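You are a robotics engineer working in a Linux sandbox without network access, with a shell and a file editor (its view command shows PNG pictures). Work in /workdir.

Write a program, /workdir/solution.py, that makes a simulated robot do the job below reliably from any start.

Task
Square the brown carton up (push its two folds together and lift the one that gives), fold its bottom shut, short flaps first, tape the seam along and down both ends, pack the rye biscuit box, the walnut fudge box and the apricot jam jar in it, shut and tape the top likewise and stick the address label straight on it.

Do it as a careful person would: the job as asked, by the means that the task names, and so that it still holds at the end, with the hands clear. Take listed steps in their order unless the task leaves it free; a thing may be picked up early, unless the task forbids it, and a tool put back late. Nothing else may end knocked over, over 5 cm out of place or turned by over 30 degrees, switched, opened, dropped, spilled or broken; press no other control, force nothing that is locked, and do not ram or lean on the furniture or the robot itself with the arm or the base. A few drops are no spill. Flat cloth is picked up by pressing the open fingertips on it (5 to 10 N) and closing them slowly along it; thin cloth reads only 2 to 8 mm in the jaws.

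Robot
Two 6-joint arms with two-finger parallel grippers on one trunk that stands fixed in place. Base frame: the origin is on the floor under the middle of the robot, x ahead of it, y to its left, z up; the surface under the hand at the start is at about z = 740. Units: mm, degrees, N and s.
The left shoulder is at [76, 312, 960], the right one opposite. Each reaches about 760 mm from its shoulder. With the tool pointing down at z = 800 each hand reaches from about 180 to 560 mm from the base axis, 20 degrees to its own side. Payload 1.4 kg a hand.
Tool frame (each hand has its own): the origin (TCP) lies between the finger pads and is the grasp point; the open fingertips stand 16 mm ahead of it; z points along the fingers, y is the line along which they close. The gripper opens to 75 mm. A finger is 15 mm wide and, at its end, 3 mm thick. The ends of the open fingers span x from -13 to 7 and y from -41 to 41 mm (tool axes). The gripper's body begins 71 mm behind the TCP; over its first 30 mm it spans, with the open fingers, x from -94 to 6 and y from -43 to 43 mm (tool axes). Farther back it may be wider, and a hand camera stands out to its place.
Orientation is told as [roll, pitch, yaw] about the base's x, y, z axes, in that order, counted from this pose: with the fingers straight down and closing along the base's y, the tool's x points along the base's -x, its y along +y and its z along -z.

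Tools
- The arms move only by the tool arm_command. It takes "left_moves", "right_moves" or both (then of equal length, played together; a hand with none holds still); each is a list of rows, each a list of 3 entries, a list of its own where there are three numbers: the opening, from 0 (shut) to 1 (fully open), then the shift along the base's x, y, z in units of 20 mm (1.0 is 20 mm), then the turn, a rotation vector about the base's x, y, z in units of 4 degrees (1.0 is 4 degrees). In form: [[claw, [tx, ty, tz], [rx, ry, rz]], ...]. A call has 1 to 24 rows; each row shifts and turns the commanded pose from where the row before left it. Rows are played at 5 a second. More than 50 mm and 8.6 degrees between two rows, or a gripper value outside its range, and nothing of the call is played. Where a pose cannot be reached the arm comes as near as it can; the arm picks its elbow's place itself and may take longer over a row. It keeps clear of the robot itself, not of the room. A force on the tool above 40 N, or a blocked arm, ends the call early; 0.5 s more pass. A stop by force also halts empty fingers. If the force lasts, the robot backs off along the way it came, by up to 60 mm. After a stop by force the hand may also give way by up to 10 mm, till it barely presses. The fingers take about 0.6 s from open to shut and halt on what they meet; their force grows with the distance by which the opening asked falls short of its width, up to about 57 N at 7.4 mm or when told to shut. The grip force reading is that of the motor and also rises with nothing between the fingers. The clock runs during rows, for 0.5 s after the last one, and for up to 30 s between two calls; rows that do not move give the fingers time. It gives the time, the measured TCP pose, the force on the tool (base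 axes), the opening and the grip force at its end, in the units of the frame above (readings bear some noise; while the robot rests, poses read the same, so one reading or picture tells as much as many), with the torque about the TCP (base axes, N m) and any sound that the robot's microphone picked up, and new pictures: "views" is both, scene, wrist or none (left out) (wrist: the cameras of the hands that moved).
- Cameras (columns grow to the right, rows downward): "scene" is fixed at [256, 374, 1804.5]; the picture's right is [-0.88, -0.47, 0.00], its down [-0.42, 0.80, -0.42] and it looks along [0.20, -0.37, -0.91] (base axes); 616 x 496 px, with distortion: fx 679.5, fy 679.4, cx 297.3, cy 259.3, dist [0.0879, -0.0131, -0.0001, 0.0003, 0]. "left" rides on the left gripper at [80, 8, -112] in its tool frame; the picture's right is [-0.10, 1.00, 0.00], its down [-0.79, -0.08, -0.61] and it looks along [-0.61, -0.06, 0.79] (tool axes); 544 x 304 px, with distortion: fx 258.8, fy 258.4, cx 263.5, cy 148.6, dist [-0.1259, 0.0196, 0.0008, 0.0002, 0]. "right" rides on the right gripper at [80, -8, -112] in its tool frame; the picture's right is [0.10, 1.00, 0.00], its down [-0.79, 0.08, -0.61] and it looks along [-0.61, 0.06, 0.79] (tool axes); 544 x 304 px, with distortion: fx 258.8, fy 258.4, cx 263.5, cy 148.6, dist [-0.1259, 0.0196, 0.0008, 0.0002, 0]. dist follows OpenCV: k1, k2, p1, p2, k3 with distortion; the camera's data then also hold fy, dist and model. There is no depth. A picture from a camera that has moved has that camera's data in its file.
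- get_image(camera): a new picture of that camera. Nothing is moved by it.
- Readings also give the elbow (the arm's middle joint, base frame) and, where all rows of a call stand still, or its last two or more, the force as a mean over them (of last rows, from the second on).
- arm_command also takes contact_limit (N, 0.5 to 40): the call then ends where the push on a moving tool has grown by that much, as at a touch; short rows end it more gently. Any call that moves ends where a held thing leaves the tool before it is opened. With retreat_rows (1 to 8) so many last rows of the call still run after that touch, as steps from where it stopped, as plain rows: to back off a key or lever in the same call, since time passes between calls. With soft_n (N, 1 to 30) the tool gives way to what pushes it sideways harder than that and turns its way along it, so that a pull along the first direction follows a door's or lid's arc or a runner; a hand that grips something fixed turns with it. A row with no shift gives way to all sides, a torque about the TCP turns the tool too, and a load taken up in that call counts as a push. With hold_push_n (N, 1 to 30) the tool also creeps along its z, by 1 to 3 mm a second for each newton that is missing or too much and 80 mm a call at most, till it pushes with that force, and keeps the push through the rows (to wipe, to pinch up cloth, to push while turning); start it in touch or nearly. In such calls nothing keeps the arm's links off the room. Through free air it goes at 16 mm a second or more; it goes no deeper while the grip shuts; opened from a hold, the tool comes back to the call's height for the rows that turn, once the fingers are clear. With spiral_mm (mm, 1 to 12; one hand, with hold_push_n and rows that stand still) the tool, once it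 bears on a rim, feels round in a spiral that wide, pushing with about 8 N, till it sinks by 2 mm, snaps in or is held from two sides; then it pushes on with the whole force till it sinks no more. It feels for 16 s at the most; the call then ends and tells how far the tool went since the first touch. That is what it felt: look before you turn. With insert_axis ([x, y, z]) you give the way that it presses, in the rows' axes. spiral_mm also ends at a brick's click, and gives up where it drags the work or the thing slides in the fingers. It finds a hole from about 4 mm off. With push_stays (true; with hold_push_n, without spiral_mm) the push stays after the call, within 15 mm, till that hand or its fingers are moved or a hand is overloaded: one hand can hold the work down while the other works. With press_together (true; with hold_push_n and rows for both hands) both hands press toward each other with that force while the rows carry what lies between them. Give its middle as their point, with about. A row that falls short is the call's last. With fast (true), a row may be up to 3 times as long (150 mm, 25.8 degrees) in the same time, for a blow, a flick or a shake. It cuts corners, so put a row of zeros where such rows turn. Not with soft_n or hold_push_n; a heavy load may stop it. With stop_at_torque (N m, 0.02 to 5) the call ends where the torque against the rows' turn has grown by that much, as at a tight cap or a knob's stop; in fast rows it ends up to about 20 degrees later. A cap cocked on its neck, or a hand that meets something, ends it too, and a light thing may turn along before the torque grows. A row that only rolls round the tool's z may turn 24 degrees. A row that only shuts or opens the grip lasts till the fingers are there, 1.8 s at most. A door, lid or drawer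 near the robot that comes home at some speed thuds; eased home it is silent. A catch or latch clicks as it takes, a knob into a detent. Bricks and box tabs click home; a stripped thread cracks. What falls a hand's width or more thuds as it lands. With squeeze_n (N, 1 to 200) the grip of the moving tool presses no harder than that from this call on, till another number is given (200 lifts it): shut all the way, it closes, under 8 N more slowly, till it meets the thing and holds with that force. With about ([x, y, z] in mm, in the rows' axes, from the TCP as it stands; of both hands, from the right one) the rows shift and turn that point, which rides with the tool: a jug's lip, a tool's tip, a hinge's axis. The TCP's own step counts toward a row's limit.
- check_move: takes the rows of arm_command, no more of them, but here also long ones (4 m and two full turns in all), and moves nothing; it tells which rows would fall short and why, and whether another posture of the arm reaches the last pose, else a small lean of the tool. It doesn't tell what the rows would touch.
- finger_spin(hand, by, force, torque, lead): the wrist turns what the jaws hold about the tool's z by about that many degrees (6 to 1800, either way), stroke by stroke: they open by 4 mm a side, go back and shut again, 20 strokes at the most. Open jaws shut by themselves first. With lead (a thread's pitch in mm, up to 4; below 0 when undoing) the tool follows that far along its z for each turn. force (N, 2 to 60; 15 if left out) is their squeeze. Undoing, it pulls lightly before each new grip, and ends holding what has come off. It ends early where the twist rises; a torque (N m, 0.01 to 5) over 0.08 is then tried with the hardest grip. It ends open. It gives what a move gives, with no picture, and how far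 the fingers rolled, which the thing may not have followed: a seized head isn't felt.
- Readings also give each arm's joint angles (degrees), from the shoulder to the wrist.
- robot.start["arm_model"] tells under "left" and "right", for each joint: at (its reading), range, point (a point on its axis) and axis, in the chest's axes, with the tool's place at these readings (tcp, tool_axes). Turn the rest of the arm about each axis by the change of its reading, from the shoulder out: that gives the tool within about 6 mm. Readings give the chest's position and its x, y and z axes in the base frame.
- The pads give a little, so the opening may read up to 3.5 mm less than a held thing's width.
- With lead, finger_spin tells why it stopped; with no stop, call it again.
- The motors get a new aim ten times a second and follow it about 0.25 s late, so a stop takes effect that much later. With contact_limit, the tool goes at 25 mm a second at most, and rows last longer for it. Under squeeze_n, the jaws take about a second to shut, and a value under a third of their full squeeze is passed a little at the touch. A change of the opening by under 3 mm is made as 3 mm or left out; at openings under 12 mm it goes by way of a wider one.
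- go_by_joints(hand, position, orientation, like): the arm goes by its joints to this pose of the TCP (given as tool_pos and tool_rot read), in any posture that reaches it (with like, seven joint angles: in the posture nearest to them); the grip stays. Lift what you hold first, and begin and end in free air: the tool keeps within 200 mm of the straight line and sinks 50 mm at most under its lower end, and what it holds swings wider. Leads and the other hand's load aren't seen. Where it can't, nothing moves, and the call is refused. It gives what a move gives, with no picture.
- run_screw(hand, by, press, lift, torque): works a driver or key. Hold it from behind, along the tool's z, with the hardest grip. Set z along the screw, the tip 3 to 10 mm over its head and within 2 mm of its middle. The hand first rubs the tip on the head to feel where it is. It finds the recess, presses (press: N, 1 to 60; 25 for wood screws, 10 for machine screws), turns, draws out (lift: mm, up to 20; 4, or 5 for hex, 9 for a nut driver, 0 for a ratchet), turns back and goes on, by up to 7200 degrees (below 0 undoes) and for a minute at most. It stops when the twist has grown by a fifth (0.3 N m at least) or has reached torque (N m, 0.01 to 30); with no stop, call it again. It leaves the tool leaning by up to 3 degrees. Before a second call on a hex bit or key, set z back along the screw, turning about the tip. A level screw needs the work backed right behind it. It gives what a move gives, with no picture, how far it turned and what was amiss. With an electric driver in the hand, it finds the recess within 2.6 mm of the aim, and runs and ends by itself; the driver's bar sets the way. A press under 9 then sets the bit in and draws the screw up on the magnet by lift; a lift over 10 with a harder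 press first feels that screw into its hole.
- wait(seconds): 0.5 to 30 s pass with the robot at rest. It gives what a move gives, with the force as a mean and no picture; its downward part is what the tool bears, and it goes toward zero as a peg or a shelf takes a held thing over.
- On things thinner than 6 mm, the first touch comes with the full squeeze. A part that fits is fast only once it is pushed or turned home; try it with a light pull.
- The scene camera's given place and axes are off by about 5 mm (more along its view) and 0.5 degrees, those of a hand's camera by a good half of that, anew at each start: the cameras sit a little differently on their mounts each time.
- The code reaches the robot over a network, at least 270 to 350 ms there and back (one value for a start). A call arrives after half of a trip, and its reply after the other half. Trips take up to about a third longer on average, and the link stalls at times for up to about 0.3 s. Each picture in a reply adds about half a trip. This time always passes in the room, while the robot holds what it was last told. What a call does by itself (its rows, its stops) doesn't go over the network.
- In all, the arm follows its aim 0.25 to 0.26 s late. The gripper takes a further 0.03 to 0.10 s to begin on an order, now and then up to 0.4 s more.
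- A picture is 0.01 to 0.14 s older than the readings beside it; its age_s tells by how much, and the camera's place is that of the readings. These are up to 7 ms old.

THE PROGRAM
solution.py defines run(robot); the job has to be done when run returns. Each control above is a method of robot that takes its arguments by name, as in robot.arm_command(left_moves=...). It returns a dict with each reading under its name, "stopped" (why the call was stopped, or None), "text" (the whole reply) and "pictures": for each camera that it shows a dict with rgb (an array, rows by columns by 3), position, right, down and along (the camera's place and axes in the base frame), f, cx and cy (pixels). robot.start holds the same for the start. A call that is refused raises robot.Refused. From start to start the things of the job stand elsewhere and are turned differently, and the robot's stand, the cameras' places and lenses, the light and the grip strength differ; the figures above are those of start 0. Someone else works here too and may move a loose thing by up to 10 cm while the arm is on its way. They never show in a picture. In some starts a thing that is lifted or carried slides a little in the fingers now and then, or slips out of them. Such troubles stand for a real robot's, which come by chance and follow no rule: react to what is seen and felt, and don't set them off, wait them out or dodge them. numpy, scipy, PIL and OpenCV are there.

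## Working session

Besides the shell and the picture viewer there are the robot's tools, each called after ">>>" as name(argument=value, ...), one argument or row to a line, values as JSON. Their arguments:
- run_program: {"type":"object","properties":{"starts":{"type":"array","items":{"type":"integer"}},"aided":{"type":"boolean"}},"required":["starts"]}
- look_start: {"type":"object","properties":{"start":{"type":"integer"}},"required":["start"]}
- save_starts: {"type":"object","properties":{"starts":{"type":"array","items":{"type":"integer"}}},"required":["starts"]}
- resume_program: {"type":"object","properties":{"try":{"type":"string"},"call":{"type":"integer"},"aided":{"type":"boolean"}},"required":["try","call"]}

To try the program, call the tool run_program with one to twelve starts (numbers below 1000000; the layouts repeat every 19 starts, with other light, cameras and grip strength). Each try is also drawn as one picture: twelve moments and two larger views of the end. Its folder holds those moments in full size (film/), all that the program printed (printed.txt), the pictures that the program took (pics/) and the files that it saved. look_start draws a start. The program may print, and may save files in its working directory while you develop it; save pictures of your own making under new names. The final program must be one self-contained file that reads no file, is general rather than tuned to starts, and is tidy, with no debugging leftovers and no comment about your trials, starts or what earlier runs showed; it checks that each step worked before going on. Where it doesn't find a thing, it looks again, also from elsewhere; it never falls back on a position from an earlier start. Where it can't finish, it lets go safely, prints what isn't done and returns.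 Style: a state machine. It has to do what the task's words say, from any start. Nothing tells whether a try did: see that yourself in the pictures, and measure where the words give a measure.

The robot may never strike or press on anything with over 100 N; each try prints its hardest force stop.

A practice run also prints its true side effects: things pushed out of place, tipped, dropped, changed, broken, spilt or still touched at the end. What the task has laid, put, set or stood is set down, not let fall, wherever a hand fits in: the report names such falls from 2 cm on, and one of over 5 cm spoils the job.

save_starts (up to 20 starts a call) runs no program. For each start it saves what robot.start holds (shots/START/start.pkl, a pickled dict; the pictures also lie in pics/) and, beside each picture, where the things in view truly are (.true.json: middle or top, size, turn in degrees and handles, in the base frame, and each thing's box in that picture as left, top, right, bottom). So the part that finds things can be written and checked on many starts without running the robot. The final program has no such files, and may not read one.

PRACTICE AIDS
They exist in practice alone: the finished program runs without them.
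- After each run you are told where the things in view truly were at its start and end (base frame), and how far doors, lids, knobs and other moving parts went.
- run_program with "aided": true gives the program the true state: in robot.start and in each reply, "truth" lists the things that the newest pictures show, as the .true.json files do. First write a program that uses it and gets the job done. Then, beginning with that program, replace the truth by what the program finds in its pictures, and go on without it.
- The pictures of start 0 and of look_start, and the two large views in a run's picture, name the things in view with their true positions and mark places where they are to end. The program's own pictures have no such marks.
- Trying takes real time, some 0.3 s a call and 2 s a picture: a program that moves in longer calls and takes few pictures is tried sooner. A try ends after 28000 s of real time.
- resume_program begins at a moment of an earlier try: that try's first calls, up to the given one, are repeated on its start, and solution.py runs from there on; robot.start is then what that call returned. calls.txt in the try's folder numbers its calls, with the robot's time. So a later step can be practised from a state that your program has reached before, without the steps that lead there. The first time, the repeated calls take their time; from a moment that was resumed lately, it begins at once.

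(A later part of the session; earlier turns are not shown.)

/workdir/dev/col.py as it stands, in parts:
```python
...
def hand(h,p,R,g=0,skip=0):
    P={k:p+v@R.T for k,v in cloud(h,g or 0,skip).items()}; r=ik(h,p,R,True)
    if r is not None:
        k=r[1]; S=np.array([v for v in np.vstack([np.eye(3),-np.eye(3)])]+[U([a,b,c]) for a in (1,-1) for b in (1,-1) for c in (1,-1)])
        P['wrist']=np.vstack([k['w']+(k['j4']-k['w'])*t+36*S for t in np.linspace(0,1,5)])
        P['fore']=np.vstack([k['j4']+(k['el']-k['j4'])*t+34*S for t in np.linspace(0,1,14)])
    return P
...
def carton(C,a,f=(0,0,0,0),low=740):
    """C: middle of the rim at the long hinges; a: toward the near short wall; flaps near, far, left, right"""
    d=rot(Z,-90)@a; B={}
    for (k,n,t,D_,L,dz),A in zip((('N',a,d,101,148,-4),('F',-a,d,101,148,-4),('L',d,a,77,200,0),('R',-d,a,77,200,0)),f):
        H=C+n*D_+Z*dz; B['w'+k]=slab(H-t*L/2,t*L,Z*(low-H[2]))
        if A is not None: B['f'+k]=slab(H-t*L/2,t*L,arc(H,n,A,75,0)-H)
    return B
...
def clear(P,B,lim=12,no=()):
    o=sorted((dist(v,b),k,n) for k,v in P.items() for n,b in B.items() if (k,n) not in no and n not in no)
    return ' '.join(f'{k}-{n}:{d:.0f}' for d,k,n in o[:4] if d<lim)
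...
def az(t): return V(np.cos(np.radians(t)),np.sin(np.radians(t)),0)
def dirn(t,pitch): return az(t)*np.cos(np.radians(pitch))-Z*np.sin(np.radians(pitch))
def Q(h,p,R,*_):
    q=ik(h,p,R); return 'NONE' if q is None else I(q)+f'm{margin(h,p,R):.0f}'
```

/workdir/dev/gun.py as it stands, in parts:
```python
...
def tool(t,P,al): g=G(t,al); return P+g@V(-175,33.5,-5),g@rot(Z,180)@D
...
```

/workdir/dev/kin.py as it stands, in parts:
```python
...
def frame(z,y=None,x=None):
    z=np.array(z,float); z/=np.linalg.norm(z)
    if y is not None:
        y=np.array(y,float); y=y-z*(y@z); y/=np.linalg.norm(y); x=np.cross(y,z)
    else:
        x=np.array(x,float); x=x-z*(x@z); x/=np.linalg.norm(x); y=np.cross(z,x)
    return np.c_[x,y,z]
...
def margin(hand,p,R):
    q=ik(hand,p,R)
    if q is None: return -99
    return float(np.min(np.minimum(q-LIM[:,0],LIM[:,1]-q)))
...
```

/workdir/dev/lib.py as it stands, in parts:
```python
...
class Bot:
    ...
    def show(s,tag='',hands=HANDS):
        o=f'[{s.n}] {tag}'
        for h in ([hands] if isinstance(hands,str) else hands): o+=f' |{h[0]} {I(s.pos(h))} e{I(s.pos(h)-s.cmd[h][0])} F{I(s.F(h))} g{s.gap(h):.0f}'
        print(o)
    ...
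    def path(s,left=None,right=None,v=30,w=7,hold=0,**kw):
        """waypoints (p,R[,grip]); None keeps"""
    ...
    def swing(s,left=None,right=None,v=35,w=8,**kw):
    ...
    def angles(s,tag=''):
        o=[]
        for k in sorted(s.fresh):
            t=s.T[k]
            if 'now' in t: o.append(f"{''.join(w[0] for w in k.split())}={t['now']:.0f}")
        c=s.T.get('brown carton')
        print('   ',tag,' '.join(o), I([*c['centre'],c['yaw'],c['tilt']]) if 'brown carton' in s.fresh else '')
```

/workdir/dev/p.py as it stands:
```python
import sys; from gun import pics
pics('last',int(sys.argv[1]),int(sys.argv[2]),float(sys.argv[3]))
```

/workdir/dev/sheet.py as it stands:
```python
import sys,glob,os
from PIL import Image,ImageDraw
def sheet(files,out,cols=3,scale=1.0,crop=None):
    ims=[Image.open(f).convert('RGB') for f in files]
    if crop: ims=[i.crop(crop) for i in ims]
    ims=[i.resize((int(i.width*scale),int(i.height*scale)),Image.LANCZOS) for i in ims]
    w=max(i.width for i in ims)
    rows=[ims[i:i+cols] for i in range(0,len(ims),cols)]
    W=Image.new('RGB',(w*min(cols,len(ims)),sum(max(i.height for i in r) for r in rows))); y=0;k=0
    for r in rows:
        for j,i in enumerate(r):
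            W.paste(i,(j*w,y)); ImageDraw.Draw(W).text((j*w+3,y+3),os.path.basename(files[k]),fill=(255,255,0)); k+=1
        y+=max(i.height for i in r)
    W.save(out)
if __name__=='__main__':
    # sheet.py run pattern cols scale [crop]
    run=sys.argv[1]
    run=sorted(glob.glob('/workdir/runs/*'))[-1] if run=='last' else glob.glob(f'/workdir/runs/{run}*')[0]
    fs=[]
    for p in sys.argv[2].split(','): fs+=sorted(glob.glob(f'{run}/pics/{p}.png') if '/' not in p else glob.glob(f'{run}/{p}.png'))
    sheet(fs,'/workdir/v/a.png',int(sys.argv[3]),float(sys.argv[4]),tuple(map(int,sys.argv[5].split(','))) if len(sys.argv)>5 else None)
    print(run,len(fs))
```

```bash
cd /workdir; python3 - <<'E'
import sys; sys.path.insert(0,'dev')
from sheet import sheet
sheet(['runs/022_start7/pics/002_scene.png','runs/024_start7/pics/044_left.png','runs/024_start7/pics/033_right.png','runs/025_start7/pics/065_left.png','runs/022_start7/pics/015_right.png','runs/025_start7/pics/068_left.png'],'v/a.png',2,1.2)
E
cat dev/gs.py | head -40
```

```text
from lib import *
D=rpy(0,0,0)
def G(t,al):
    a=np.radians(al); gx=-t*np.sin(a)-Z*np.cos(a); gz=np.cross(Z,t); return np.c_[gx,np.cross(gz,gx),gz]
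def grasp(beta,flip=False):
    R=rot(Y,-beta)@D
    if flip: R=R@rot(Z,180); return V(-170,33.5,-5),R
    lever=224.5-min(52,52*max(beta,0)/40)+max(0,-beta)*1.5
    return V(-lever,33.5,-5),R
def best(c,T,beta,top,flip=False,verb=False):
    t=rot(Z,T)@X; p0,R0_=grasp(beta,flip); out=[]
    for s,z,als in ((-112,top-50,(0,)),(-112,top,(0,)),(-100,top+12,(0,10,20,30,40,50)),(0,top+12,(0,10,20,30,40,50,60)),(100,top+12,(30,40,50,60,70)),(112,top,(55,65,75)),(112,top-50,(55,)),(112,top-50,(25,))):
        m=[]
        for al in als:
            g=G(t,al); P=V(*c,z)+t*s; m.append((margin('right',P+g@p0,g@R0_),al))
        out.append(max(m))
        if verb:
            g=G(t,max(m)[1]); print(s,z,max(m)[1],P+g@p0,ik('right',P+g@p0,g@R0_))
    return min(out)[0]
if __name__=='__main__':
  for flip in (False,True):
    for top in (921,846):
      for beta in ((0,10,20,30,45) if not flip else (0,15,30)):
        r=[]
        for cx in (380,420,460,500):
            for cy in (-160,-100,-40,20,80):
                for T in range(-180,180,5): r.append((best((cx,cy),T,beta,top,flip),cx,cy,T))
        r.sort(reverse=True); print(flip,top,beta,[(round(a),b,c,d) for a,b,c,d in r[:6]], 'x<=420:',[(round(a),b,c,d) for a,b,c,d in r if b<=420][:3])
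```

View /workdir/v/a.png

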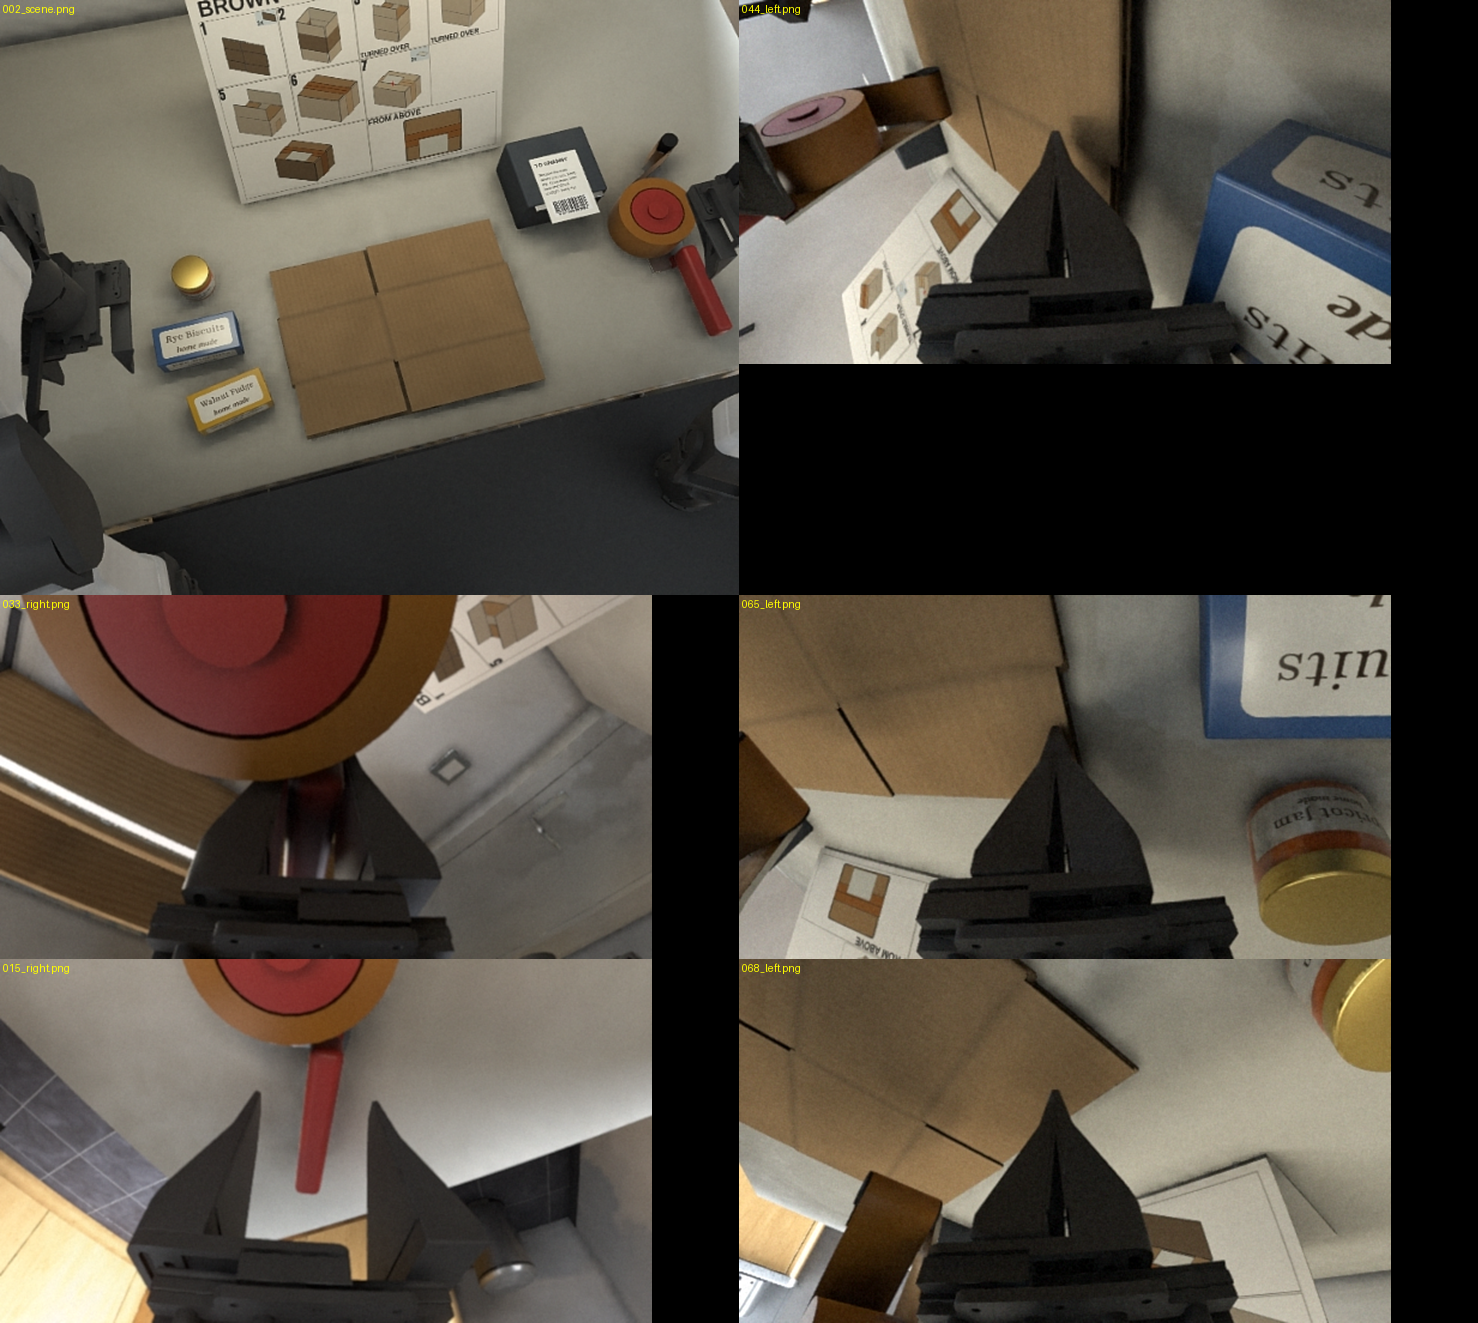

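```bash
cd /workdir; tail -3 runs/048_start7/calls.txt | cut -c1-100; cat > dev/t.py <<'E'
from col import *
C=V(410,-40,922);T=146;a=az(T); d=rot(Z,-90)@a
for A in (0,40,75):
    H=C-77*d; M=rot(np.cross(Z,d),A); R=M@frame(dirn(T+180,18),y=d); p=H+a*92+M@Z*54
    print(A,Q('left',p,R),clear(hand('left',p,R,.05),carton(C,a,(88,88,38,None)),20))
R=frame(dirn(T+180,55),y=d)
for z in (70,0): print(Q('left',*tip(C+a*65+Z*z,R)))
for s,z,al in ((-140,-50,0),(-115,-50,0),(-115,0,0),(-100,14,0),(0,14,20),(100,14,55),(115,0,60),(115,-50,60),(115,-50,25)):
    print(s,z,al,Q('right',*tool(a,C+a*s+Z*z,al)))
for t in (-150,-130,-110,-90):
  for pit in (40,55,70): print(t,pit,Q('left',*tip(C+d*55,frame(dirn(t,pit),y=az(t+90)))))
E
cd dev; python3 t.py
```

```text
130 212.1 s get_image
131 214.4 s arm_command
132 214.8 s get_image
0 (68,-3,137,-23,122,12)m38 
40 (50,-5,152,-43,94,42)m23 
75 (39,19,160,-84,78,75)m4 finger-fL:0 finger-fN:4 finger-wN:6
(48,10,93,44,98,12)m44
(48,11,107,28,98,12)m60
-140 -50 0 (4,19,112,-42,38,0)m36
-115 -50 0 (6,16,117,-43,40,0)m38
-115 0 0 (6,11,111,-32,40,0)m38
-100 14 0 (8,8,111,-29,42,0)m40
0 14 20 (34,-15,133,-28,68,-20)m42
100 14 55 (81,-7,143,-46,115,-55)m32
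115 0 60 (86,0,144,-54,120,-60)m31
115 -50 60 (86,11,148,-69,120,-60)m19
115 -50 25 (63,-12,148,-46,97,-25)m27
-150 40 NONE
-150 55 NONE
-150 70 NONE
-130 40 NONE
-130 55 NONE
-130 70 (35,61,21,100,70,-95)m-12
-110 40 (24,43,62,70,40,-83)m18
-110 55 (30,45,54,75,56,-78)m13
-110 70 (35,50,42,82,71,-74)m6
-90 40 (26,28,89,36,46,-53)m44
-90 55 (31,34,73,53,60,-54)m35
-90 70 (36,44,53,71,74,-53)m17
```

```bash
cd /workdir; cat > solution.py <<'E'
import sys; sys.path.insert(0,'/workdir/dev')
from col import *
def run(robot):
    b=Bot(robot); b.verb=200; b.grip['right']=1
    C=V(411.8,-32.9,922); T=148; a=az(T); d=rot(Z,-90)@a
    def P(A,back=0,g=0,pit=18,dz=0):
        H=C+77*d; M=rot(np.cross(Z,-d),A); R=M@frame(dirn(T+180,pit),y=d); return H+a*(92+back)+M@Z*54+Z*dz,R,g
    def K(A,off=3,r=56):
        R=frame(dirn(T-90,np.interp(A,[0,30,90],[35,42,70])),y=a); return tip(arc(C-77*d-a*20,-d,A,r,off),R,0)
    b.path(left=[P(x,dz=-8) for x in (72,60,48,36)],right=[tip(C-d*110+Z*110,K(0)[1],0),tip(C-d*115+Z*80,K(0)[1],0),K(0,30)],v=15); b.img(); b.angles()
    b.go(right=K(0),v=8)
    for a0,a1 in ((0,30),(30,60),(60,95)):
        b.path(right=[K(x) for x in np.arange(a0,a1+1,5)],v=10); b.show(a1); b.img(); b.angles()
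    b.jaw('left',.25); b.go(left=P(36,45,.25),v=15); b.img(); b.angles()
    RH=frame(dirn(T+180,55),y=d); Hd=lambda z,s=70:tip(C+a*s+Z*z,RH,1)
    b.go(left=Hd(85,110)); b.go(left=Hd(70)); b.img('left'); b.go(left=Hd(-4),v=8); b.show(); b.img(); b.angles()
    b.go(right=tip(C-d*60+Z*80,K(60)[1],.7)); b.img(); b.angles()
    b.swing(right=(V(300,-472,880),D,.7))
    b.mv('right',V(300,-472,768),v=12); b.jaw('right',0)
    c=V(424,-447,0); b.by('right',V(0,0,20),v=10)
    b.path(right=[(c+rot(Z,x)@(V(300,-472,788)-c),rot(Z,x)@D) for x in range(0,56,5)]); b.by('right',V(0,0,-20),v=6); b.jaw('right',.7); b.by('right',V(0,0,90)); b.img(); g=b.T['red tape gun']
    Rg=rot(Z,g['yaw']); o=V(*g['centre'])+Rg@V(141.5,-50.5,0)
    R=Rg@rot(Z,-180)@D; p=o+Rg@V(-175,33.5,-5)
    b.path(right=[(p+V(0,0,90),Rg@rot(Z,x)@D) for x in (-60,-120,-180)],w=8)
    b.mv('right',p,v=12); b.jaw('right',0); b.by('right',V(0,0,170),v=15)
    W=tool(a,C-a*150+Z*30,0); b.swing(right=W); b.img(); b.img('left'); b.show(); print(b.T['red tape gun']); b.angles()
E
```

```text
(no output)
```

>>> resume_program(
  try="048_start7",
  call=132,
  aided=true,
)

```text
start 7: the program ran to its end; ended at 283 s after 36 calls; force stops 0; side effects: parcel is still touched; parcel left bottom is still touched; parcel gun is still touched; picture: runs/049_start7/film.png
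truly, at the start (base frame, mm): brown carton middle [359.0, 25.0, 742.0], turned -90.0 degrees; rye biscuit box middle [400.0, 240.0, 760.0], turned -90.0 degrees; brown carton inside top [312.0, 25.0, 818.0], turned -90.0 degrees; walnut fudge box middle [305.0, 212.0, 758.0], turned -80.0 degrees; apricot jam jar middle [495.0, 230.0, 765.0], turned -90.0 degrees; address label middle [485.0, -320.0, 815.0], turned -90.0 degrees; brown carton back wall middle [359.0, -125.0, 751.0], turned to 178.0 degrees (shut 90.0, open 0.0); brown carton back bottom flap middle [268.0, -125.0, 751.0], turned to 0.0 degrees (shut 90.0, open 0.0); brown carton back top flap middle [451.0, -125.0, 751.0], turned to 0.0 degrees (shut 90.0, open 0.0); brown carton front bottom flap middle [268.0, 25.0, 742.0], turned to 0.0 degrees (shut 90.0, open 0.0); brown carton left wall middle [359.0, 50.0, 748.0], turned to 2.0 degrees (shut 90.0, open 0.0); brown carton left bottom flap middle [272.0, 50.0, 748.0], turned to 0.0 degrees (shut 90.0, open 0.0); brown carton left top flap middle [447.0, 50.0, 748.0], turned to 0.0 degrees (shut 90.0, open 0.0); brown carton front top flap middle [451.0, 25.0, 742.0], turned to 0.0 degrees (shut 90.0, open 0.0); label feeder middle [515.0, -320.0, 777.0], turned -90.0 degrees; red tape gun middle [386.0, -455.0, 769.0], turned 0.0 degrees
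truly, at the end (base frame, mm): brown carton middle [434.0, -12.0, 869.0], turned 3.0 degrees; rye biscuit box middle [400.0, 240.0, 760.0], turned -90.0 degrees; brown carton inside top [430.0, 65.0, 916.0], turned 3.0 degrees; apricot jam jar middle [495.0, 230.0, 765.0], turned -90.0 degrees; address label middle [485.0, -320.0, 815.0], turned -90.0 degrees; brown carton left bottom flap middle [367.0, 61.0, 908.0], turned to 104.8 degrees (shut 90.0, open 0.0); red tape gun middle [584.0, -137.0, 1075.0], turned 133.0 degrees; brown carton left wall middle [330.0, 59.0, 869.0], turned to 89.1 degrees (shut 90.0, open 0.0); brown carton front bottom flap middle [434.0, -4.0, 959.0], turned to 11.7 degrees (shut 90.0, open 0.0); brown carton back bottom flap middle [430.0, 117.0, 951.0], turned to 39.3 degrees (shut 90.0, open 0.0); brown carton left top flap middle [330.0, 59.0, 781.0], turned to 1.2 degrees (shut 90.0, open 0.0); brown carton right bottom flap middle [495.0, 69.0, 920.0], turned to 86.9 degrees (shut 90.0, open 0.0); brown carton back wall middle [428.0, 141.0, 869.0], turned to 90.9 degrees (shut 90.0, open 0.0); brown carton front top flap middle [434.0, -13.0, 778.0], turned to -1.5 degrees (shut 90.0, open 0.0); brown carton right wall middle [533.0, 70.0, 869.0], turned to 89.1 degrees (shut 90.0, open 0.0); brown carton right top flap middle [534.0, 70.0, 781.0], turned to -1.0 degrees (shut 90.0, open 0.0)
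truly, parts that move: brown carton back wall turns from 90 (shut) to 0 (open) degrees: 178 at the start, 90.5 to 178 on the way, 90.9 at the end; brown carton back bottom flap turns from 90 (shut) to 0 (open) degrees: 0 at the start, 0 to 74.6 on the way, 39.3 at the end; brown carton back top flap turns from 90 (shut) to 0 (open) degrees: 0 at the start, 0 to 18.1 on the way, 7.1 at the end; brown carton front bottom flap turns from 90 (shut) to 0 (open) degrees: 0 at the start, -6.6 to 29.7 on the way, 11.7 at the end; brown carton left wall turns from 90 (shut) to 0 (open) degrees: 2 at the start, 2 to 89.5 on the way, 89.1 at the end; brown carton left bottom flap turns from 90 (shut) to 0 (open) degrees: 0 at the start, 0 to 104.8 on the way, 104.8 at the end; brown carton left top flap turns from 90 (shut) to 0 (open) degrees: 0 at the start, 0 to 1.4 on the way, 1.2 at the end; brown carton front top flap turns from 90 (shut) to 0 (open) degrees: 0 at the start, -2.8 to 0 on the way, -1.5 at the end
     bbf=44 btf=5 bw=92 fbf=-7 ftf=-0 lbf=84 ltf=1 lw=88 rbf=88 rw=88 (364,-97,869,-36,90)
[4] 30 |l (362,63,958) e(5,9,0) F(3,1,-1) g3 |r (389,-104,978) e(-6,-7,-5) F(-5,-5,0) g0
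     bbf=52 btf=5 bw=93 fbf=-0 ftf=-0 lbf=85 ltf=1 lw=87 rbf=89 rw=87 (373,-87,887,-33,97)
[6] 60 |l (363,70,956) e(5,16,-2) F(5,3,0) g3 |r (397,-90,962) e(-11,-14,-4) F(-5,-8,1) g0
     bbf=55 btf=11 bw=92 fbf=6 ftf=-0 lbf=86 ltf=1 lw=88 rbf=89 rw=88 (381,-79,890,-30,99)
[8] 95 |l (364,73,956) e(6,18,-2) F(4,4,-1) g3 |r (401,-86,939) e(-14,-20,4) F(-5,-9,9) g0
     bbf=48 btf=18 bw=91 fbf=30 ftf=-1 lbf=86 ltf=1 lw=89 rbf=88 rw=89 (389,-74,870,-29,91)
     bbf=47 btf=7 bw=91 fbf=16 ftf=-2 lbf=86 ltf=1 lw=89 rbf=88 rw=89 (423,-42,869,-1,90)
[16]  |l (348,4,931) e(3,-5,0) F(-1,-2,6) g75 |r (416,-67,938) e(1,-1,3) F(0,-1,2) g0
     bbf=56 bw=91 fbf=12 ftf=-2 lbf=102 ltf=1 lw=89 rbf=88 rtf=-1 rw=89 (435,-12,869,3,91)
     bbf=39 bw=91 fbf=12 ftf=-1 lbf=102 ltf=1 lw=89 rbf=87 rtf=-1 rw=89 (435,-13,869,3,90)
[36]  |l (349,5,928) e(5,-4,-3) F(0,0,2) g75 |r (569,-128,1112) e(-1,-2,-15) F(4,0,-3) g22
{'name': 'red tape gun', 'centre': [584.0, -138.0, 1075.0], 'size': [307.0, 125.0, 58.0], 'yaw': 133.0, 'tilt': 91, 'foot_top_z': [916.0, 1234.0], 'handles': [[575.0, -134.0, 1170.0]]}
     bbf=39 bw=91 fbf=12 ftf=-2 lbf=105 ltf=1 lw=89 rbf=87 rtf=-1 rw=89 (434,-12,869,3,90)
```

```bash
cd /workdir; python3 dev/p.py 4 2 1.1; tail -1 runs/049_start7/calls.txt | cut -c1-60
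```

```text
168 282.9 s get_image
```

View /workdir/v/a.png

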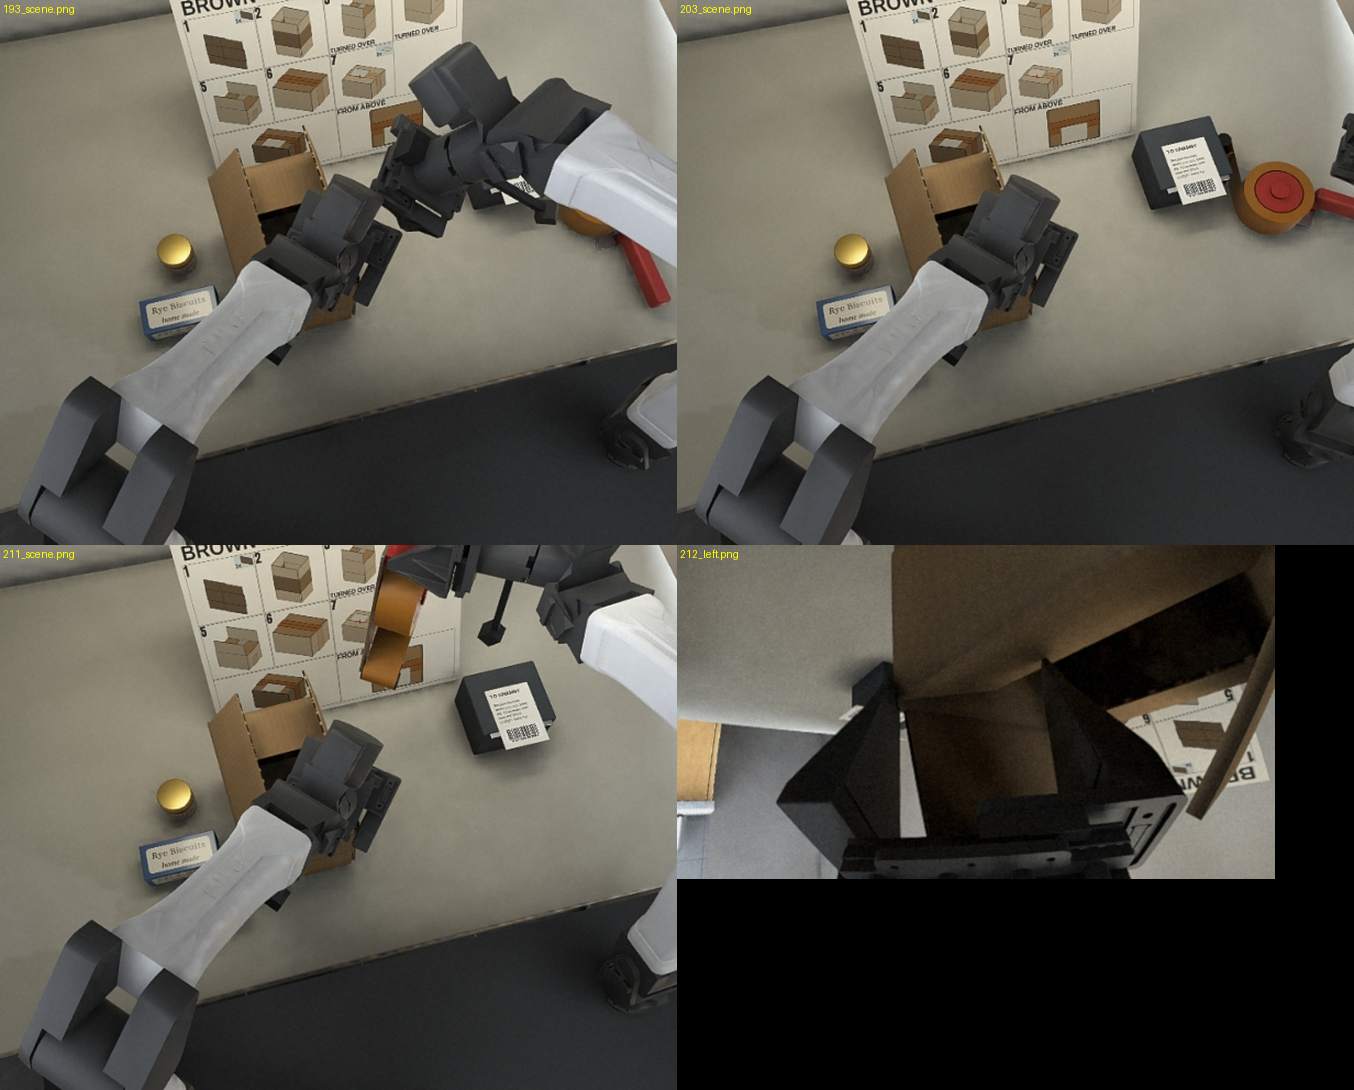

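```bash
cd /workdir; cat > dev/t.py <<'E'
from col import *
def P(C,T,sg,A,pit,s=90,r=56):
    a=az(T); d=rot(Z,-90)@a*sg; M=rot(np.cross(Z,-d),A); return C+77*d+a*s+M@Z*r,M@frame(dirn(T+180,pit),y=d*sg)
for z in (922,848):
  for T in (130,145,160):
    for c in ((400,40),(420,20),(440,0),(450,40),(420,-30)):
        C=V(*c,z); o=[]
        for sg,A in ((1,68),(-1,52)):
            o.append([round(min(margin('left',*P(C,T,sg,x,pit)) for x in (0,A/2,A))) for pit in (15,25,35,45)])
        print(z,T,c,o)
C=V(440,0,922);T=145
for pit in (15,25,35,45):
    print(pit,'L',[clear(hand('left',*P(C,T,1,A,pit),.05),carton(C,az(T),(90,90,None,0)),15) for A in (60,68)],'R',[clear(hand('left',*P(C,T,-1,A,pit),.05),carton(C,az(T),(90,90,36,None)),15) for A in (45,52)])
E
cd dev; python3 t.py
```

```text
922 130 (400, 40) [[2, 6, 12, 19], [13, 23, 29, 28]]
922 130 (420, 20) [[8, 12, 18, 25], [19, 28, 31, 29]]
922 130 (440, 0) [[11, 18, 24, 31], [24, 33, 33, 30]]
922 130 (450, 40) [[9, 14, 19, 26], [21, 31, 28, 27]]
922 130 (420, -30) [[11, 20, 27, 35], [23, 31, 39, 34]]
922 145 (400, 40) [[6, 13, 21, 23], [7, 14, 23, 33]]
922 145 (420, 20) [[12, 19, 27, 24], [12, 19, 28, 38]]
922 145 (440, 0) [[14, 25, 33, 25], [18, 25, 33, 44]]
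922 145 (450, 40) [[11, 19, 27, 30], [16, 23, 33, 40]]
922 145 (420, -30) [[16, 29, 28, 21], [18, 25, 32, 42]]
922 160 (400, 40) [[15, 19, 14, 13], [7, 12, 18, 26]]
922 160 (420, 20) [[19, 21, 15, 14], [13, 17, 23, 31]]
922 160 (440, 0) [[23, 22, 16, 14], [19, 23, 29, 37]]
922 160 (450, 40) [[18, 27, 20, 15], [15, 20, 26, 35]]
922 160 (420, -30) [[25, 18, 13, 13], [22, 25, 30, 37]]
848 130 (400, 40) [[-35, -20, -2, 16], [3, 12, 22, 28]]
848 130 (420, 20) [[-25, -11, 4, 21], [7, 18, 27, 29]]
848 130 (440, 0) [[-17, -5, 9, 24], [10, 24, 33, 30]]
848 130 (450, 40) [[-21, -10, 3, 18], [12, 20, 28, 27]]
848 130 (420, -30) [[-15, -2, 13, 30], [7, 25, 35, 34]]
848 145 (400, 40) [[-26, -5, 19, 23], [-10, 8, 15, 25]]
848 145 (420, 20) [[-18, 1, 22, 24], [-4, 14, 21, 30]]
848 145 (440, 0) [[-11, 6, 25, 25], [2, 20, 27, 36]]
848 145 (450, 40) [[-17, -1, 17, 30], [1, 18, 26, 37]]
848 145 (420, -30) [[-7, 11, 28, 21], [2, 19, 26, 35]]
848 160 (400, 40) [[-6, 12, 14, 13], [-9, 6, 10, 17]]
848 160 (420, 20) [[-1, 17, 15, 14], [-2, 12, 17, 23]]
848 160 (440, 0) [[4, 22, 16, 14], [3, 17, 23, 30]]
848 160 (450, 40) [[-4, 17, 20, 15], [-1, 15, 20, 27]]
848 160 (420, -30) [[10, 18, 13, 13], [5, 19, 24, 30]]
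15 L ['', 'finger-fN:11 finger-wN:12 finger-fR:15'] R ['', 'finger-fL:4']
25 L ['finger-fR:4 body-fR:15', 'finger-fR:2 finger-fN:12 finger-wN:13 body-fR:15'] R ['', 'finger-fL:1']
35 L ['finger-fR:-1 body-fR:-0', 'finger-fR:-1 body-fR:-0 finger-fN:12 finger-wN:14'] R ['finger-fL:13', 'finger-fL:0']
45 L ['finger-fR:-2 body-fR:-1', 'finger-fR:-2 body-fR:-2 body-wR:10 body-fN:12'] R ['finger-fL:11', 'finger-fL:-1 body-fL:15']
```

```bash
cd /workdir; cat > solution.py <<'E'
import sys; sys.path.insert(0,'/workdir/dev')
from col import *
def run(robot):
    b=Bot(robot); b.verb=200; b.grip['right']=1
    C=V(411.8,-32.9,922); T=148; a=az(T); d=rot(Z,-90)@a
    def P(sg,A,back=0,g=0,pit=18,dz=0,r=54):
        M=rot(np.cross(Z,-d*sg),A); R=M@frame(dirn(T+180,pit),y=d); return C+77*d*sg+a*92+M@Z*r+Z*dz-R[:,2]*back,R,g
    def K(A,off=3,r=56):
        R=frame(dirn(T-90,np.interp(A,[0,30,90],[35,42,70])),y=a); return tip(arc(C-77*d-a*25,-d,A,r,off),R,0)
    b.path(left=[P(1,x,dz=-4) for x in (72,55,38)],right=[tip(C-d*110+Z*110-a*40,K(50)[1],0)],v=20); b.jaw('left',.4); b.go(left=P(1,38,45,.4),v=20)
    b.go(left=P(-1,-5,45,.6,25)); b.img('left'); b.go(left=P(-1,-5,0,.6,25),v=12); b.jaw('left',0); b.img(); b.angles()
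    for a0,a1 in ((0,25),(25,52)):
        b.path(left=[P(-1,x,0,0,25,-6) for x in np.arange(a0,a1+1,3)],v=10); b.show(a1); b.img(); b.angles()
    b.go(right=K(52,30)); b.go(right=K(52,-3),v=8); b.show(); b.jaw('left',.35); b.img(); b.angles(); b.go(left=P(-1,52,45,.35,25),v=15); b.img(); b.angles()
    b.path(right=[K(x,-3) for x in np.arange(55,96,5)],v=10); b.show(); b.img(); b.angles()
    RH=frame(dirn(T+180,55),y=d); Hd=lambda z,s=70,o=8:tip(C+a*s+Z*z+d*o,RH,1)
    b.go(left=Hd(85,110)); b.go(left=Hd(70)); b.img('left'); b.path(left=[Hd(20),Hd(-4,70,0)],v=8); b.show(); b.img(); b.angles()
    b.go(right=tip(C-d*60+Z*80,K(60)[1],.7)); b.img(); b.angles()
E
```

```text
(no output)
```

>>> resume_program(
  try="048_start7",
  call=132,
  aided=true,
)

```text
start 7: the program ran to its end; ended at 255 s after 27 calls; force stops 0; side effects: parcel left bottom is still touched; picture: runs/050_start7/film.png
truly, at the start (base frame, mm): brown carton middle [359.0, 25.0, 742.0], turned -90.0 degrees; rye biscuit box middle [400.0, 240.0, 760.0], turned -90.0 degrees; brown carton inside top [312.0, 25.0, 818.0], turned -90.0 degrees; walnut fudge box middle [305.0, 212.0, 758.0], turned -80.0 degrees; apricot jam jar middle [495.0, 230.0, 765.0], turned -90.0 degrees; address label middle [485.0, -320.0, 815.0], turned -90.0 degrees; brown carton back wall middle [359.0, -125.0, 751.0], turned to 178.0 degrees (shut 90.0, open 0.0); brown carton back bottom flap middle [268.0, -125.0, 751.0], turned to 0.0 degrees (shut 90.0, open 0.0); brown carton back top flap middle [451.0, -125.0, 751.0], turned to 0.0 degrees (shut 90.0, open 0.0); brown carton front bottom flap middle [268.0, 25.0, 742.0], turned to 0.0 degrees (shut 90.0, open 0.0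); brown carton left wall middle [359.0, 50.0, 748.0], turned to 2.0 degrees (shut 90.0, open 0.0); brown carton left bottom flap middle [272.0, 50.0, 748.0], turned to 0.0 degrees (shut 90.0, open 0.0); brown carton left top flap middle [447.0, 50.0, 748.0], turned to 0.0 degrees (shut 90.0, open 0.0); brown carton front top flap middle [451.0, 25.0, 742.0], turned to 0.0 degrees (shut 90.0, open 0.0); label feeder middle [515.0, -320.0, 777.0], turned -90.0 degrees; red tape gun middle [386.0, -455.0, 769.0], turned 0.0 degrees
truly, at the end (base frame, mm): brown carton middle [399.0, -48.0, 869.0], turned -31.0 degrees; rye biscuit box middle [400.0, 240.0, 760.0], turned -90.0 degrees; brown carton inside top [439.0, 18.0, 916.0], turned -31.0 degrees; walnut fudge box middle [304.0, 214.0, 758.0], turned -80.0 degrees; apricot jam jar middle [495.0, 230.0, 765.0], turned -90.0 degrees; address label middle [485.0, -320.0, 815.0], turned -90.0 degrees; brown carton left bottom flap middle [383.0, 51.0, 912.0], turned to 99.5 degrees (shut 90.0, open 0.0); brown carton front bottom flap middle [407.0, -35.0, 957.0], turned to 23.2 degrees (shut 90.0, open 0.0); brown carton left wall middle [351.0, 70.0, 869.0], turned to 90.0 degrees (shut 90.0, open 0.0); brown carton back bottom flap middle [468.0, 67.0, 955.0], turned to 31.4 degrees (shut 90.0, open 0.0); brown carton right bottom flap middle [493.0, -15.0, 922.0], turned to 84.5 degrees (shut 90.0, open 0.0); brown carton back wall middle [478.0, 84.0, 869.0], turned to 90.0 degrees (shut 90.0, open 0.0); brown carton left top flap middle [352.0, 69.0, 781.0], turned to 1.2 degrees (shut 90.0, open 0.0); brown carton front top flap middle [399.0, -49.0, 778.0], turned to -0.3 degrees (shut 90.0, open 0.0);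 brown carton right wall middle [526.0, -34.0, 869.0], turned to 90.0 degrees (shut 90.0, open 0.0); brown carton back top flap middle [476.0, 81.0, 778.0], turned to 4.6 degrees (shut 90.0, open 0.0)
truly, parts that move: brown carton back wall turns from 90 (shut) to 0 (open) degrees: 178 at the start, 89.8 to 178 on the way, 90 at the end; brown carton back bottom flap turns from 90 (shut) to 0 (open) degrees: 0 at the start, 0 to 74.6 on the way, 31.4 at the end; brown carton back top flap turns from 90 (shut) to 0 (open) degrees: 0 at the start, 0 to 8 on the way, 4.6 at the end; brown carton front bottom flap turns from 90 (shut) to 0 (open) degrees: 0 at the start, -8.7 to 45.8 on the way, 23.2 at the end; brown carton left wall turns from 90 (shut) to 0 (open) degrees: 2 at the start, 2 to 90.2 on the way, 90 at the end; brown carton left bottom flap turns from 90 (shut) to 0 (open) degrees: 0 at the start, 0 to 99.5 on the way, 99.5 at the end; brown carton left top flap turns from 90 (shut) to 0 (open) degrees: 0 at the start, 0 to 1.3 on the way, 1.2 at the end; brown carton front top flap turns from 90 (shut) to 0 (open) degrees: 0 at the start, -4.1 to 1.7 on the way, -0.3 at the end
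     bbf=38 bw=92 fbf=-9 lbf=83 ltf=1 lw=88 rbf=88 rtf=-1 rw=88 (367,-86,869,-39,85)
[9] 25 |l (309,-33,969) e(5,-2,3) F(0,0,6) g3 |r (382,-157,1044) e(0,-1,0) F(0,0,1) g0
     bbf=34 btf=5 bw=91 fbf=14 ftf=2 lbf=83 ltf=1 lw=89 rbf=87 rtf=-1 (373,-83,869,-38,90)
[11] 52 |l (318,-18,960) e(2,-5,11) F(-1,2,9) g3 |r (382,-157,1044) e(0,-1,0) F(0,0,1) g0
     bbf=30 btf=5 bw=90 fbf=45 ftf=1 lbf=86 ltf=1 lw=90 rbf=87 rtf=-1 (372,-84,871,-39,90)
[14]  |l (319,-17,960) e(4,-4,11) F(1,2,8) g3 |r (413,-80,973) e(2,1,6) F(-1,-2,5) g0
     bbf=31 btf=8 bw=90 fbf=34 ftf=-3 lbf=88 ltf=1 lw=90 rbf=85 rtf=-1 (383,-71,869,-37,90)
     bbf=31 btf=6 bw=90 fbf=26 ftf=-3 lbf=84 ltf=1 lw=90 rbf=85 rtf=-1 (381,-60,869,-36,90)
[19]  |l (289,20,961) e(0,-1,-6) F(1,-1,-1) g27 |r (421,-68,935) e(2,1,6) F(2,1,9) g0
     bbf=31 btf=7 bw=90 fbf=25 ftf=-4 lbf=84 lw=90 rbf=85 rtf=-1 (400,-43,869,-31,90)
[24]  |l (348,12,932) e(3,3,1) F(-5,8,18) g75 |r (421,-70,935) e(2,-1,5) F(0,-2,10) g0
     bbf=31 bw=90 fbf=27 ftf=-3 lbf=99 ltf=1 lw=90 rbf=85 rtf=-1 rw=90 (400,-45,869,-31,90)
  [26] note ['stopped in row 4 (left hand): the arm was blocked (hand on something outside); the commanded pose is now the measured one']
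[26] STOP stopped in row 4 (left hand): the arm was blocked (hand on something outside); the commanded pose is now the measured one |l (348,10,934) e(4,0,3) F(0,2,3) g75 |r (390,-85,990) e(0,0,0) F(-2,-1,-2) g52
```

```bash
cd /workdir; cat >> dev/col.py <<'E'
class Trim:
    """follows paths with the joints' give made up for"""
    def __init__(s,b): s.b=b; s.e={h:np.zeros(3) for h in HANDS}
    def path(s,gain=.8,lim=28,axes=(1,1,0),**W):
        kw={k:W.pop(k) for k in list(W) if k not in HANDS}
        r=s.b.path(**{h:[(w[0]+s.e[h],*w[1:]) for w in x] for h,x in W.items()},**kw)
        for h,x in W.items():
            e=s.e[h]+gain*(x[-1][0]-s.b.pos(h))*axes; s.e[h]=e*min(1,lim/max(np.linalg.norm(e),1e-6))
        return r
E
cat > solution.py <<'E'
import sys; sys.path.insert(0,'/workdir/dev')
from col import *
def run(robot):
    b=Bot(robot); b.verb=200; b.grip['right']=1; S=Trim(b)
    C=V(411.8,-32.9,922); T=148; a=az(T); d=rot(Z,-90)@a
    def P(sg,A,back=0,g=0,pit=18,dz=0,r=54):
        M=rot(np.cross(Z,-d*sg),A); R=M@frame(dirn(T+180,pit),y=d); return C+77*d*sg+a*92+M@Z*r+Z*dz-R[:,2]*back,R,g
    def K(A,off=3,r=58):
        R=frame(dirn(T-90,np.interp(A,[0,30,90],[40,48,70])),y=a); return tip(arc(C-77*d+a*20,-d,A,r,off),R,0)
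    L=P(1,45,dz=-8)
    b.path(left=[P(1,x,dz=-8) for x in (72,60,45)],right=[tip(C-d*110+Z*110,K(0)[1],0),tip(C-d*115+Z*80,K(0)[1],0),K(0,30)],v=15); b.img(); b.angles()
    S.path(left=[L],right=[K(0,10)],v=8); S.path(left=[L],right=[K(0)],v=8)
    for A in (4,8,14,22,32,45,60,75,95):
        S.path(left=[L],right=[K(A)],v=6); b.show(A); b.img(); b.angles()
    b.go(left=L,right=K(96)); b.jaw('left',.35); b.go(left=P(1,45,45,.35),v=15); b.img(); b.angles()
    RH=frame(dirn(T+180,55),y=d); Hd=lambda z,s=75,o=8:tip(C+a*s+Z*z+d*o,RH,1)
    b.path(left=[Hd(85,130)],right=[tip(arc(C-77*d-a*30,-d,96,58,3),K(96)[1])]); b.go(left=Hd(70)); b.img('left'); b.path(left=[Hd(20),Hd(-4,75,0)],v=8); b.show(); b.img(); b.angles()
    b.go(right=tip(C-d*60-a*40+Z*80,K(60)[1],0)); b.img(); b.angles()
E
```

```text
(no output)
```

>>> resume_program(
  try="048_start7",
  call=132,
  aided=true,
)

```text
start 7: the program ran to its end; ended at 255 s after 33 calls; force stops 0; side effects: parcel is still touched; parcel left bottom is still touched; picture: runs/051_start7/film.png
truly, at the start (base frame, mm): brown carton middle [359.0, 25.0, 742.0], turned -90.0 degrees; rye biscuit box middle [400.0, 240.0, 760.0], turned -90.0 degrees; brown carton inside top [312.0, 25.0, 818.0], turned -90.0 degrees; walnut fudge box middle [305.0, 212.0, 758.0], turned -80.0 degrees; apricot jam jar middle [495.0, 230.0, 765.0], turned -90.0 degrees; address label middle [485.0, -320.0, 815.0], turned -90.0 degrees; brown carton back wall middle [359.0, -125.0, 751.0], turned to 178.0 degrees (shut 90.0, open 0.0); brown carton back bottom flap middle [268.0, -125.0, 751.0], turned to 0.0 degrees (shut 90.0, open 0.0); brown carton back top flap middle [451.0, -125.0, 751.0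], turned to 0.0 degrees (shut 90.0, open 0.0); brown carton front bottom flap middle [268.0, 25.0, 742.0], turned to 0.0 degrees (shut 90.0, open 0.0); brown carton left wall middle [359.0, 50.0, 748.0], turned to 2.0 degrees (shut 90.0, open 0.0); brown carton left bottom flap middle [272.0, 50.0, 748.0], turned to 0.0 degrees (shut 90.0, open 0.0); brown carton left top flap middle [447.0, 50.0, 748.0], turned to 0.0 degrees (shut 90.0, open 0.0); brown carton front top flap middle [451.0, 25.0, 742.0], turned to 0.0 degrees (shut 90.0, open 0.0); label feeder middle [515.0, -320.0, 777.0], turned -90.0 degrees; red tape gun middle [386.0, -455.0, 769.0], turned 0.0 degrees
truly, at the end (base frame, mm): brown carton middle [432.0, -25.0, 869.0], turned -5.0 degrees; rye biscuit box middle [400.0, 240.0, 760.0], turned -90.0 degrees; brown carton inside top [439.0, 52.0, 916.0], turned -5.0 degrees; walnut fudge box middle [304.0, 214.0, 758.0], turned -80.0 degrees; apricot jam jar middle [495.0, 230.0, 765.0], turned -90.0 degrees; address label middle [485.0, -320.0, 815.0], turned -90.0 degrees; brown carton left bottom flap middle [375.0, 57.0, 908.0], turned to 105.2 degrees (shut 90.0, open 0.0); brown carton left wall middle [338.0, 61.0, 869.0], turned to 89.1 degrees (shut 90.0, open 0.0); brown carton front bottom flap middle [433.0, -13.0, 959.0], turned to 17.1 degrees (shut 90.0, open 0.0); brown carton back bottom flap middle [445.0, 104.0, 952.0], turned to 39.3 degrees (shut 90.0, open 0.0); brown carton left top flap middle [339.0, 61.0, 781.0], turned to 1.3 degrees (shut 90.0, open 0.0); brown carton right bottom flap middle [503.0, 47.0, 920.0], turned to 86.8 degrees (shut 90.0, open 0.0); brown carton front top flap middle [432.0, -25.0, 778.0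], turned to -0.8 degrees (shut 90.0, open 0.0); brown carton right wall middle [541.0, 43.0, 869.0], turned to 89.1 degrees (shut 90.0, open 0.0); brown carton right top flap middle [542.0, 42.0, 781.0], turned to -1.1 degrees (shut 90.0, open 0.0); label feeder middle [515.0, -320.0, 777.0], turned -90.0 degrees
truly, parts that move: brown carton back wall turns from 90 (shut) to 0 (open) degrees: 178 at the start, 89.8 to 178 on the way, 90.9 at the end; brown carton back bottom flap turns from 90 (shut) to 0 (open) degrees: 0 at the start, 0 to 74.6 on the way, 39.3 at the end; brown carton back top flap turns from 90 (shut) to 0 (open) degrees: 0 at the start, 0 to 16.8 on the way, 6.7 at the end; brown carton front bottom flap turns from 90 (shut) to 0 (open) degrees: 0 at the start, -6.6 to 39.9 on the way, 17.1 at the end; brown carton left wall turns from 90 (shut) to 0 (open) degrees: 2 at the start, 2 to 90.2 on the way, 89.1 at the end; brown carton left bottom flap turns from 90 (shut) to 0 (open) degrees: 0 at the start, 0 to 105.2 on the way, 105.2 at the end; brown carton left top flap turns from 90 (shut) to 0 (open) degrees: 0 at the start, 0 to 1.3 on the way, 1.3 at the end; brown carton front top flap turns from 90 (shut) to 0 (open) degrees: 0 at the start, -7 to 0 on the way, -0.8 at the end
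     bbf=52 btf=5 bw=92 fbf=-7 ftf=0 lbf=86 ltf=1 lw=88 rbf=89 rw=88 (365,-99,869,-36,90)
[5] 4 |l (355,50,954) e(2,1,2) F(2,0,0) g3 |r (346,-98,987) e(-4,-4,-4) F(-3,-4,-2) g0
     bbf=54 btf=5 bw=92 fbf=-0 ftf=-0 lbf=86 ltf=1 lw=88 rbf=89 rtf=-1 (366,-95,873,-35,91)
[7] 8 |l (356,52,954) e(4,4,2) F(2,3,0) g3 |r (350,-95,986) e(-4,-5,-4) F(-4,-4,-1) g0
     bbf=56 btf=5 bw=92 fbf=0 ftf=-0 lbf=86 ltf=1 lw=88 rbf=89 rtf=-1 (367,-93,876,-34,93)
[9] 14 |l (354,53,953) e(3,8,1) F(3,4,1) g3 |r (351,-90,984) e(-6,-6,-6) F(-4,-5,-1) g0
     bbf=57 btf=5 bw=92 fbf=2 ftf=-0 lbf=86 ltf=1 lw=88 rbf=89 rtf=-1 (369,-92,879,-33,94)
[11] 22 |l (355,54,952) e(4,12,0) F(2,6,1) g3 |r (354,-85,980) e(-9,-10,-8) F(-5,-7,-1) g0
     bbf=59 btf=6 bw=92 fbf=3 ftf=-0 lbf=86 ltf=1 lw=88 rbf=89 rtf=-1 (373,-92,883,-32,95)
[13] 32 |l (355,55,952) e(5,17,0) F(4,8,0) g3 |r (359,-80,974) e(-13,-17,-10) F(-7,-8,1) g0
     bbf=61 btf=8 bw=92 fbf=9 ftf=-0 lbf=87 ltf=1 lw=88 rbf=89 rtf=-1 (378,-90,884,-30,96)
[15] 45 |l (355,58,951) e(6,25,-1) F(4,10,0) g3 |r (362,-74,966) e(-19,-27,-12) F(-8,-11,1) g0
     bbf=62 btf=11 bw=92 fbf=10 ftf=-1 lbf=87 ltf=1 lw=88 rbf=89 rtf=-1 (384,-86,884,-28,96)
[17] 60 |l (355,58,950) e(6,32,-2) F(3,13,1) g3 |r (368,-68,958) e(-24,-38,-9) F(-7,-13,3) g0
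     bbf=61 btf=17 bw=92 fbf=22 ftf=-1 lbf=87 ltf=1 lw=88 rbf=89 rtf=-1 (390,-82,876,-26,93)
[19] 75 |l (355,55,950) e(5,34,-2) F(2,14,0) g3 |r (368,-68,951) e(-27,-44,-3) F(-9,-14,7) g0
     bbf=59 btf=16 bw=92 fbf=31 ftf=-2 lbf=88 ltf=1 lw=88 rbf=89 (393,-83,871,-25,91)
[21] 95 |l (355,56,950) e(5,34,-3) F(1,15,0) g3 |r (364,-68,940) e(-32,-49,5) F(-8,-14,14) g0
     bbf=58 btf=6 bw=93 fbf=40 ftf=-6 lbf=88 ltf=1 lw=87 rbf=89 (394,-81,869,-25,90)
     bbf=54 btf=6 bw=91 fbf=27 ftf=-3 lbf=87 ltf=1 lw=89 rbf=88 rtf=-1 (423,-39,869,-6,90)
[30]  |l (344,7,930) e(4,-5,-1) F(0,0,4) g75 |r (425,-67,936) e(1,2,2) F(-2,0,0) g0
     bbf=39 bw=91 fbf=17 ftf=-1 lbf=105 ltf=1 lw=89 rbf=87 rtf=-1 rw=89 (432,-25,869,-5,90)
     bbf=39 bw=91 fbf=17 ftf=-1 lbf=105 ltf=1 lw=89 rbf=87 rtf=-1 rw=89 (432,-25,869,-5,90)
```

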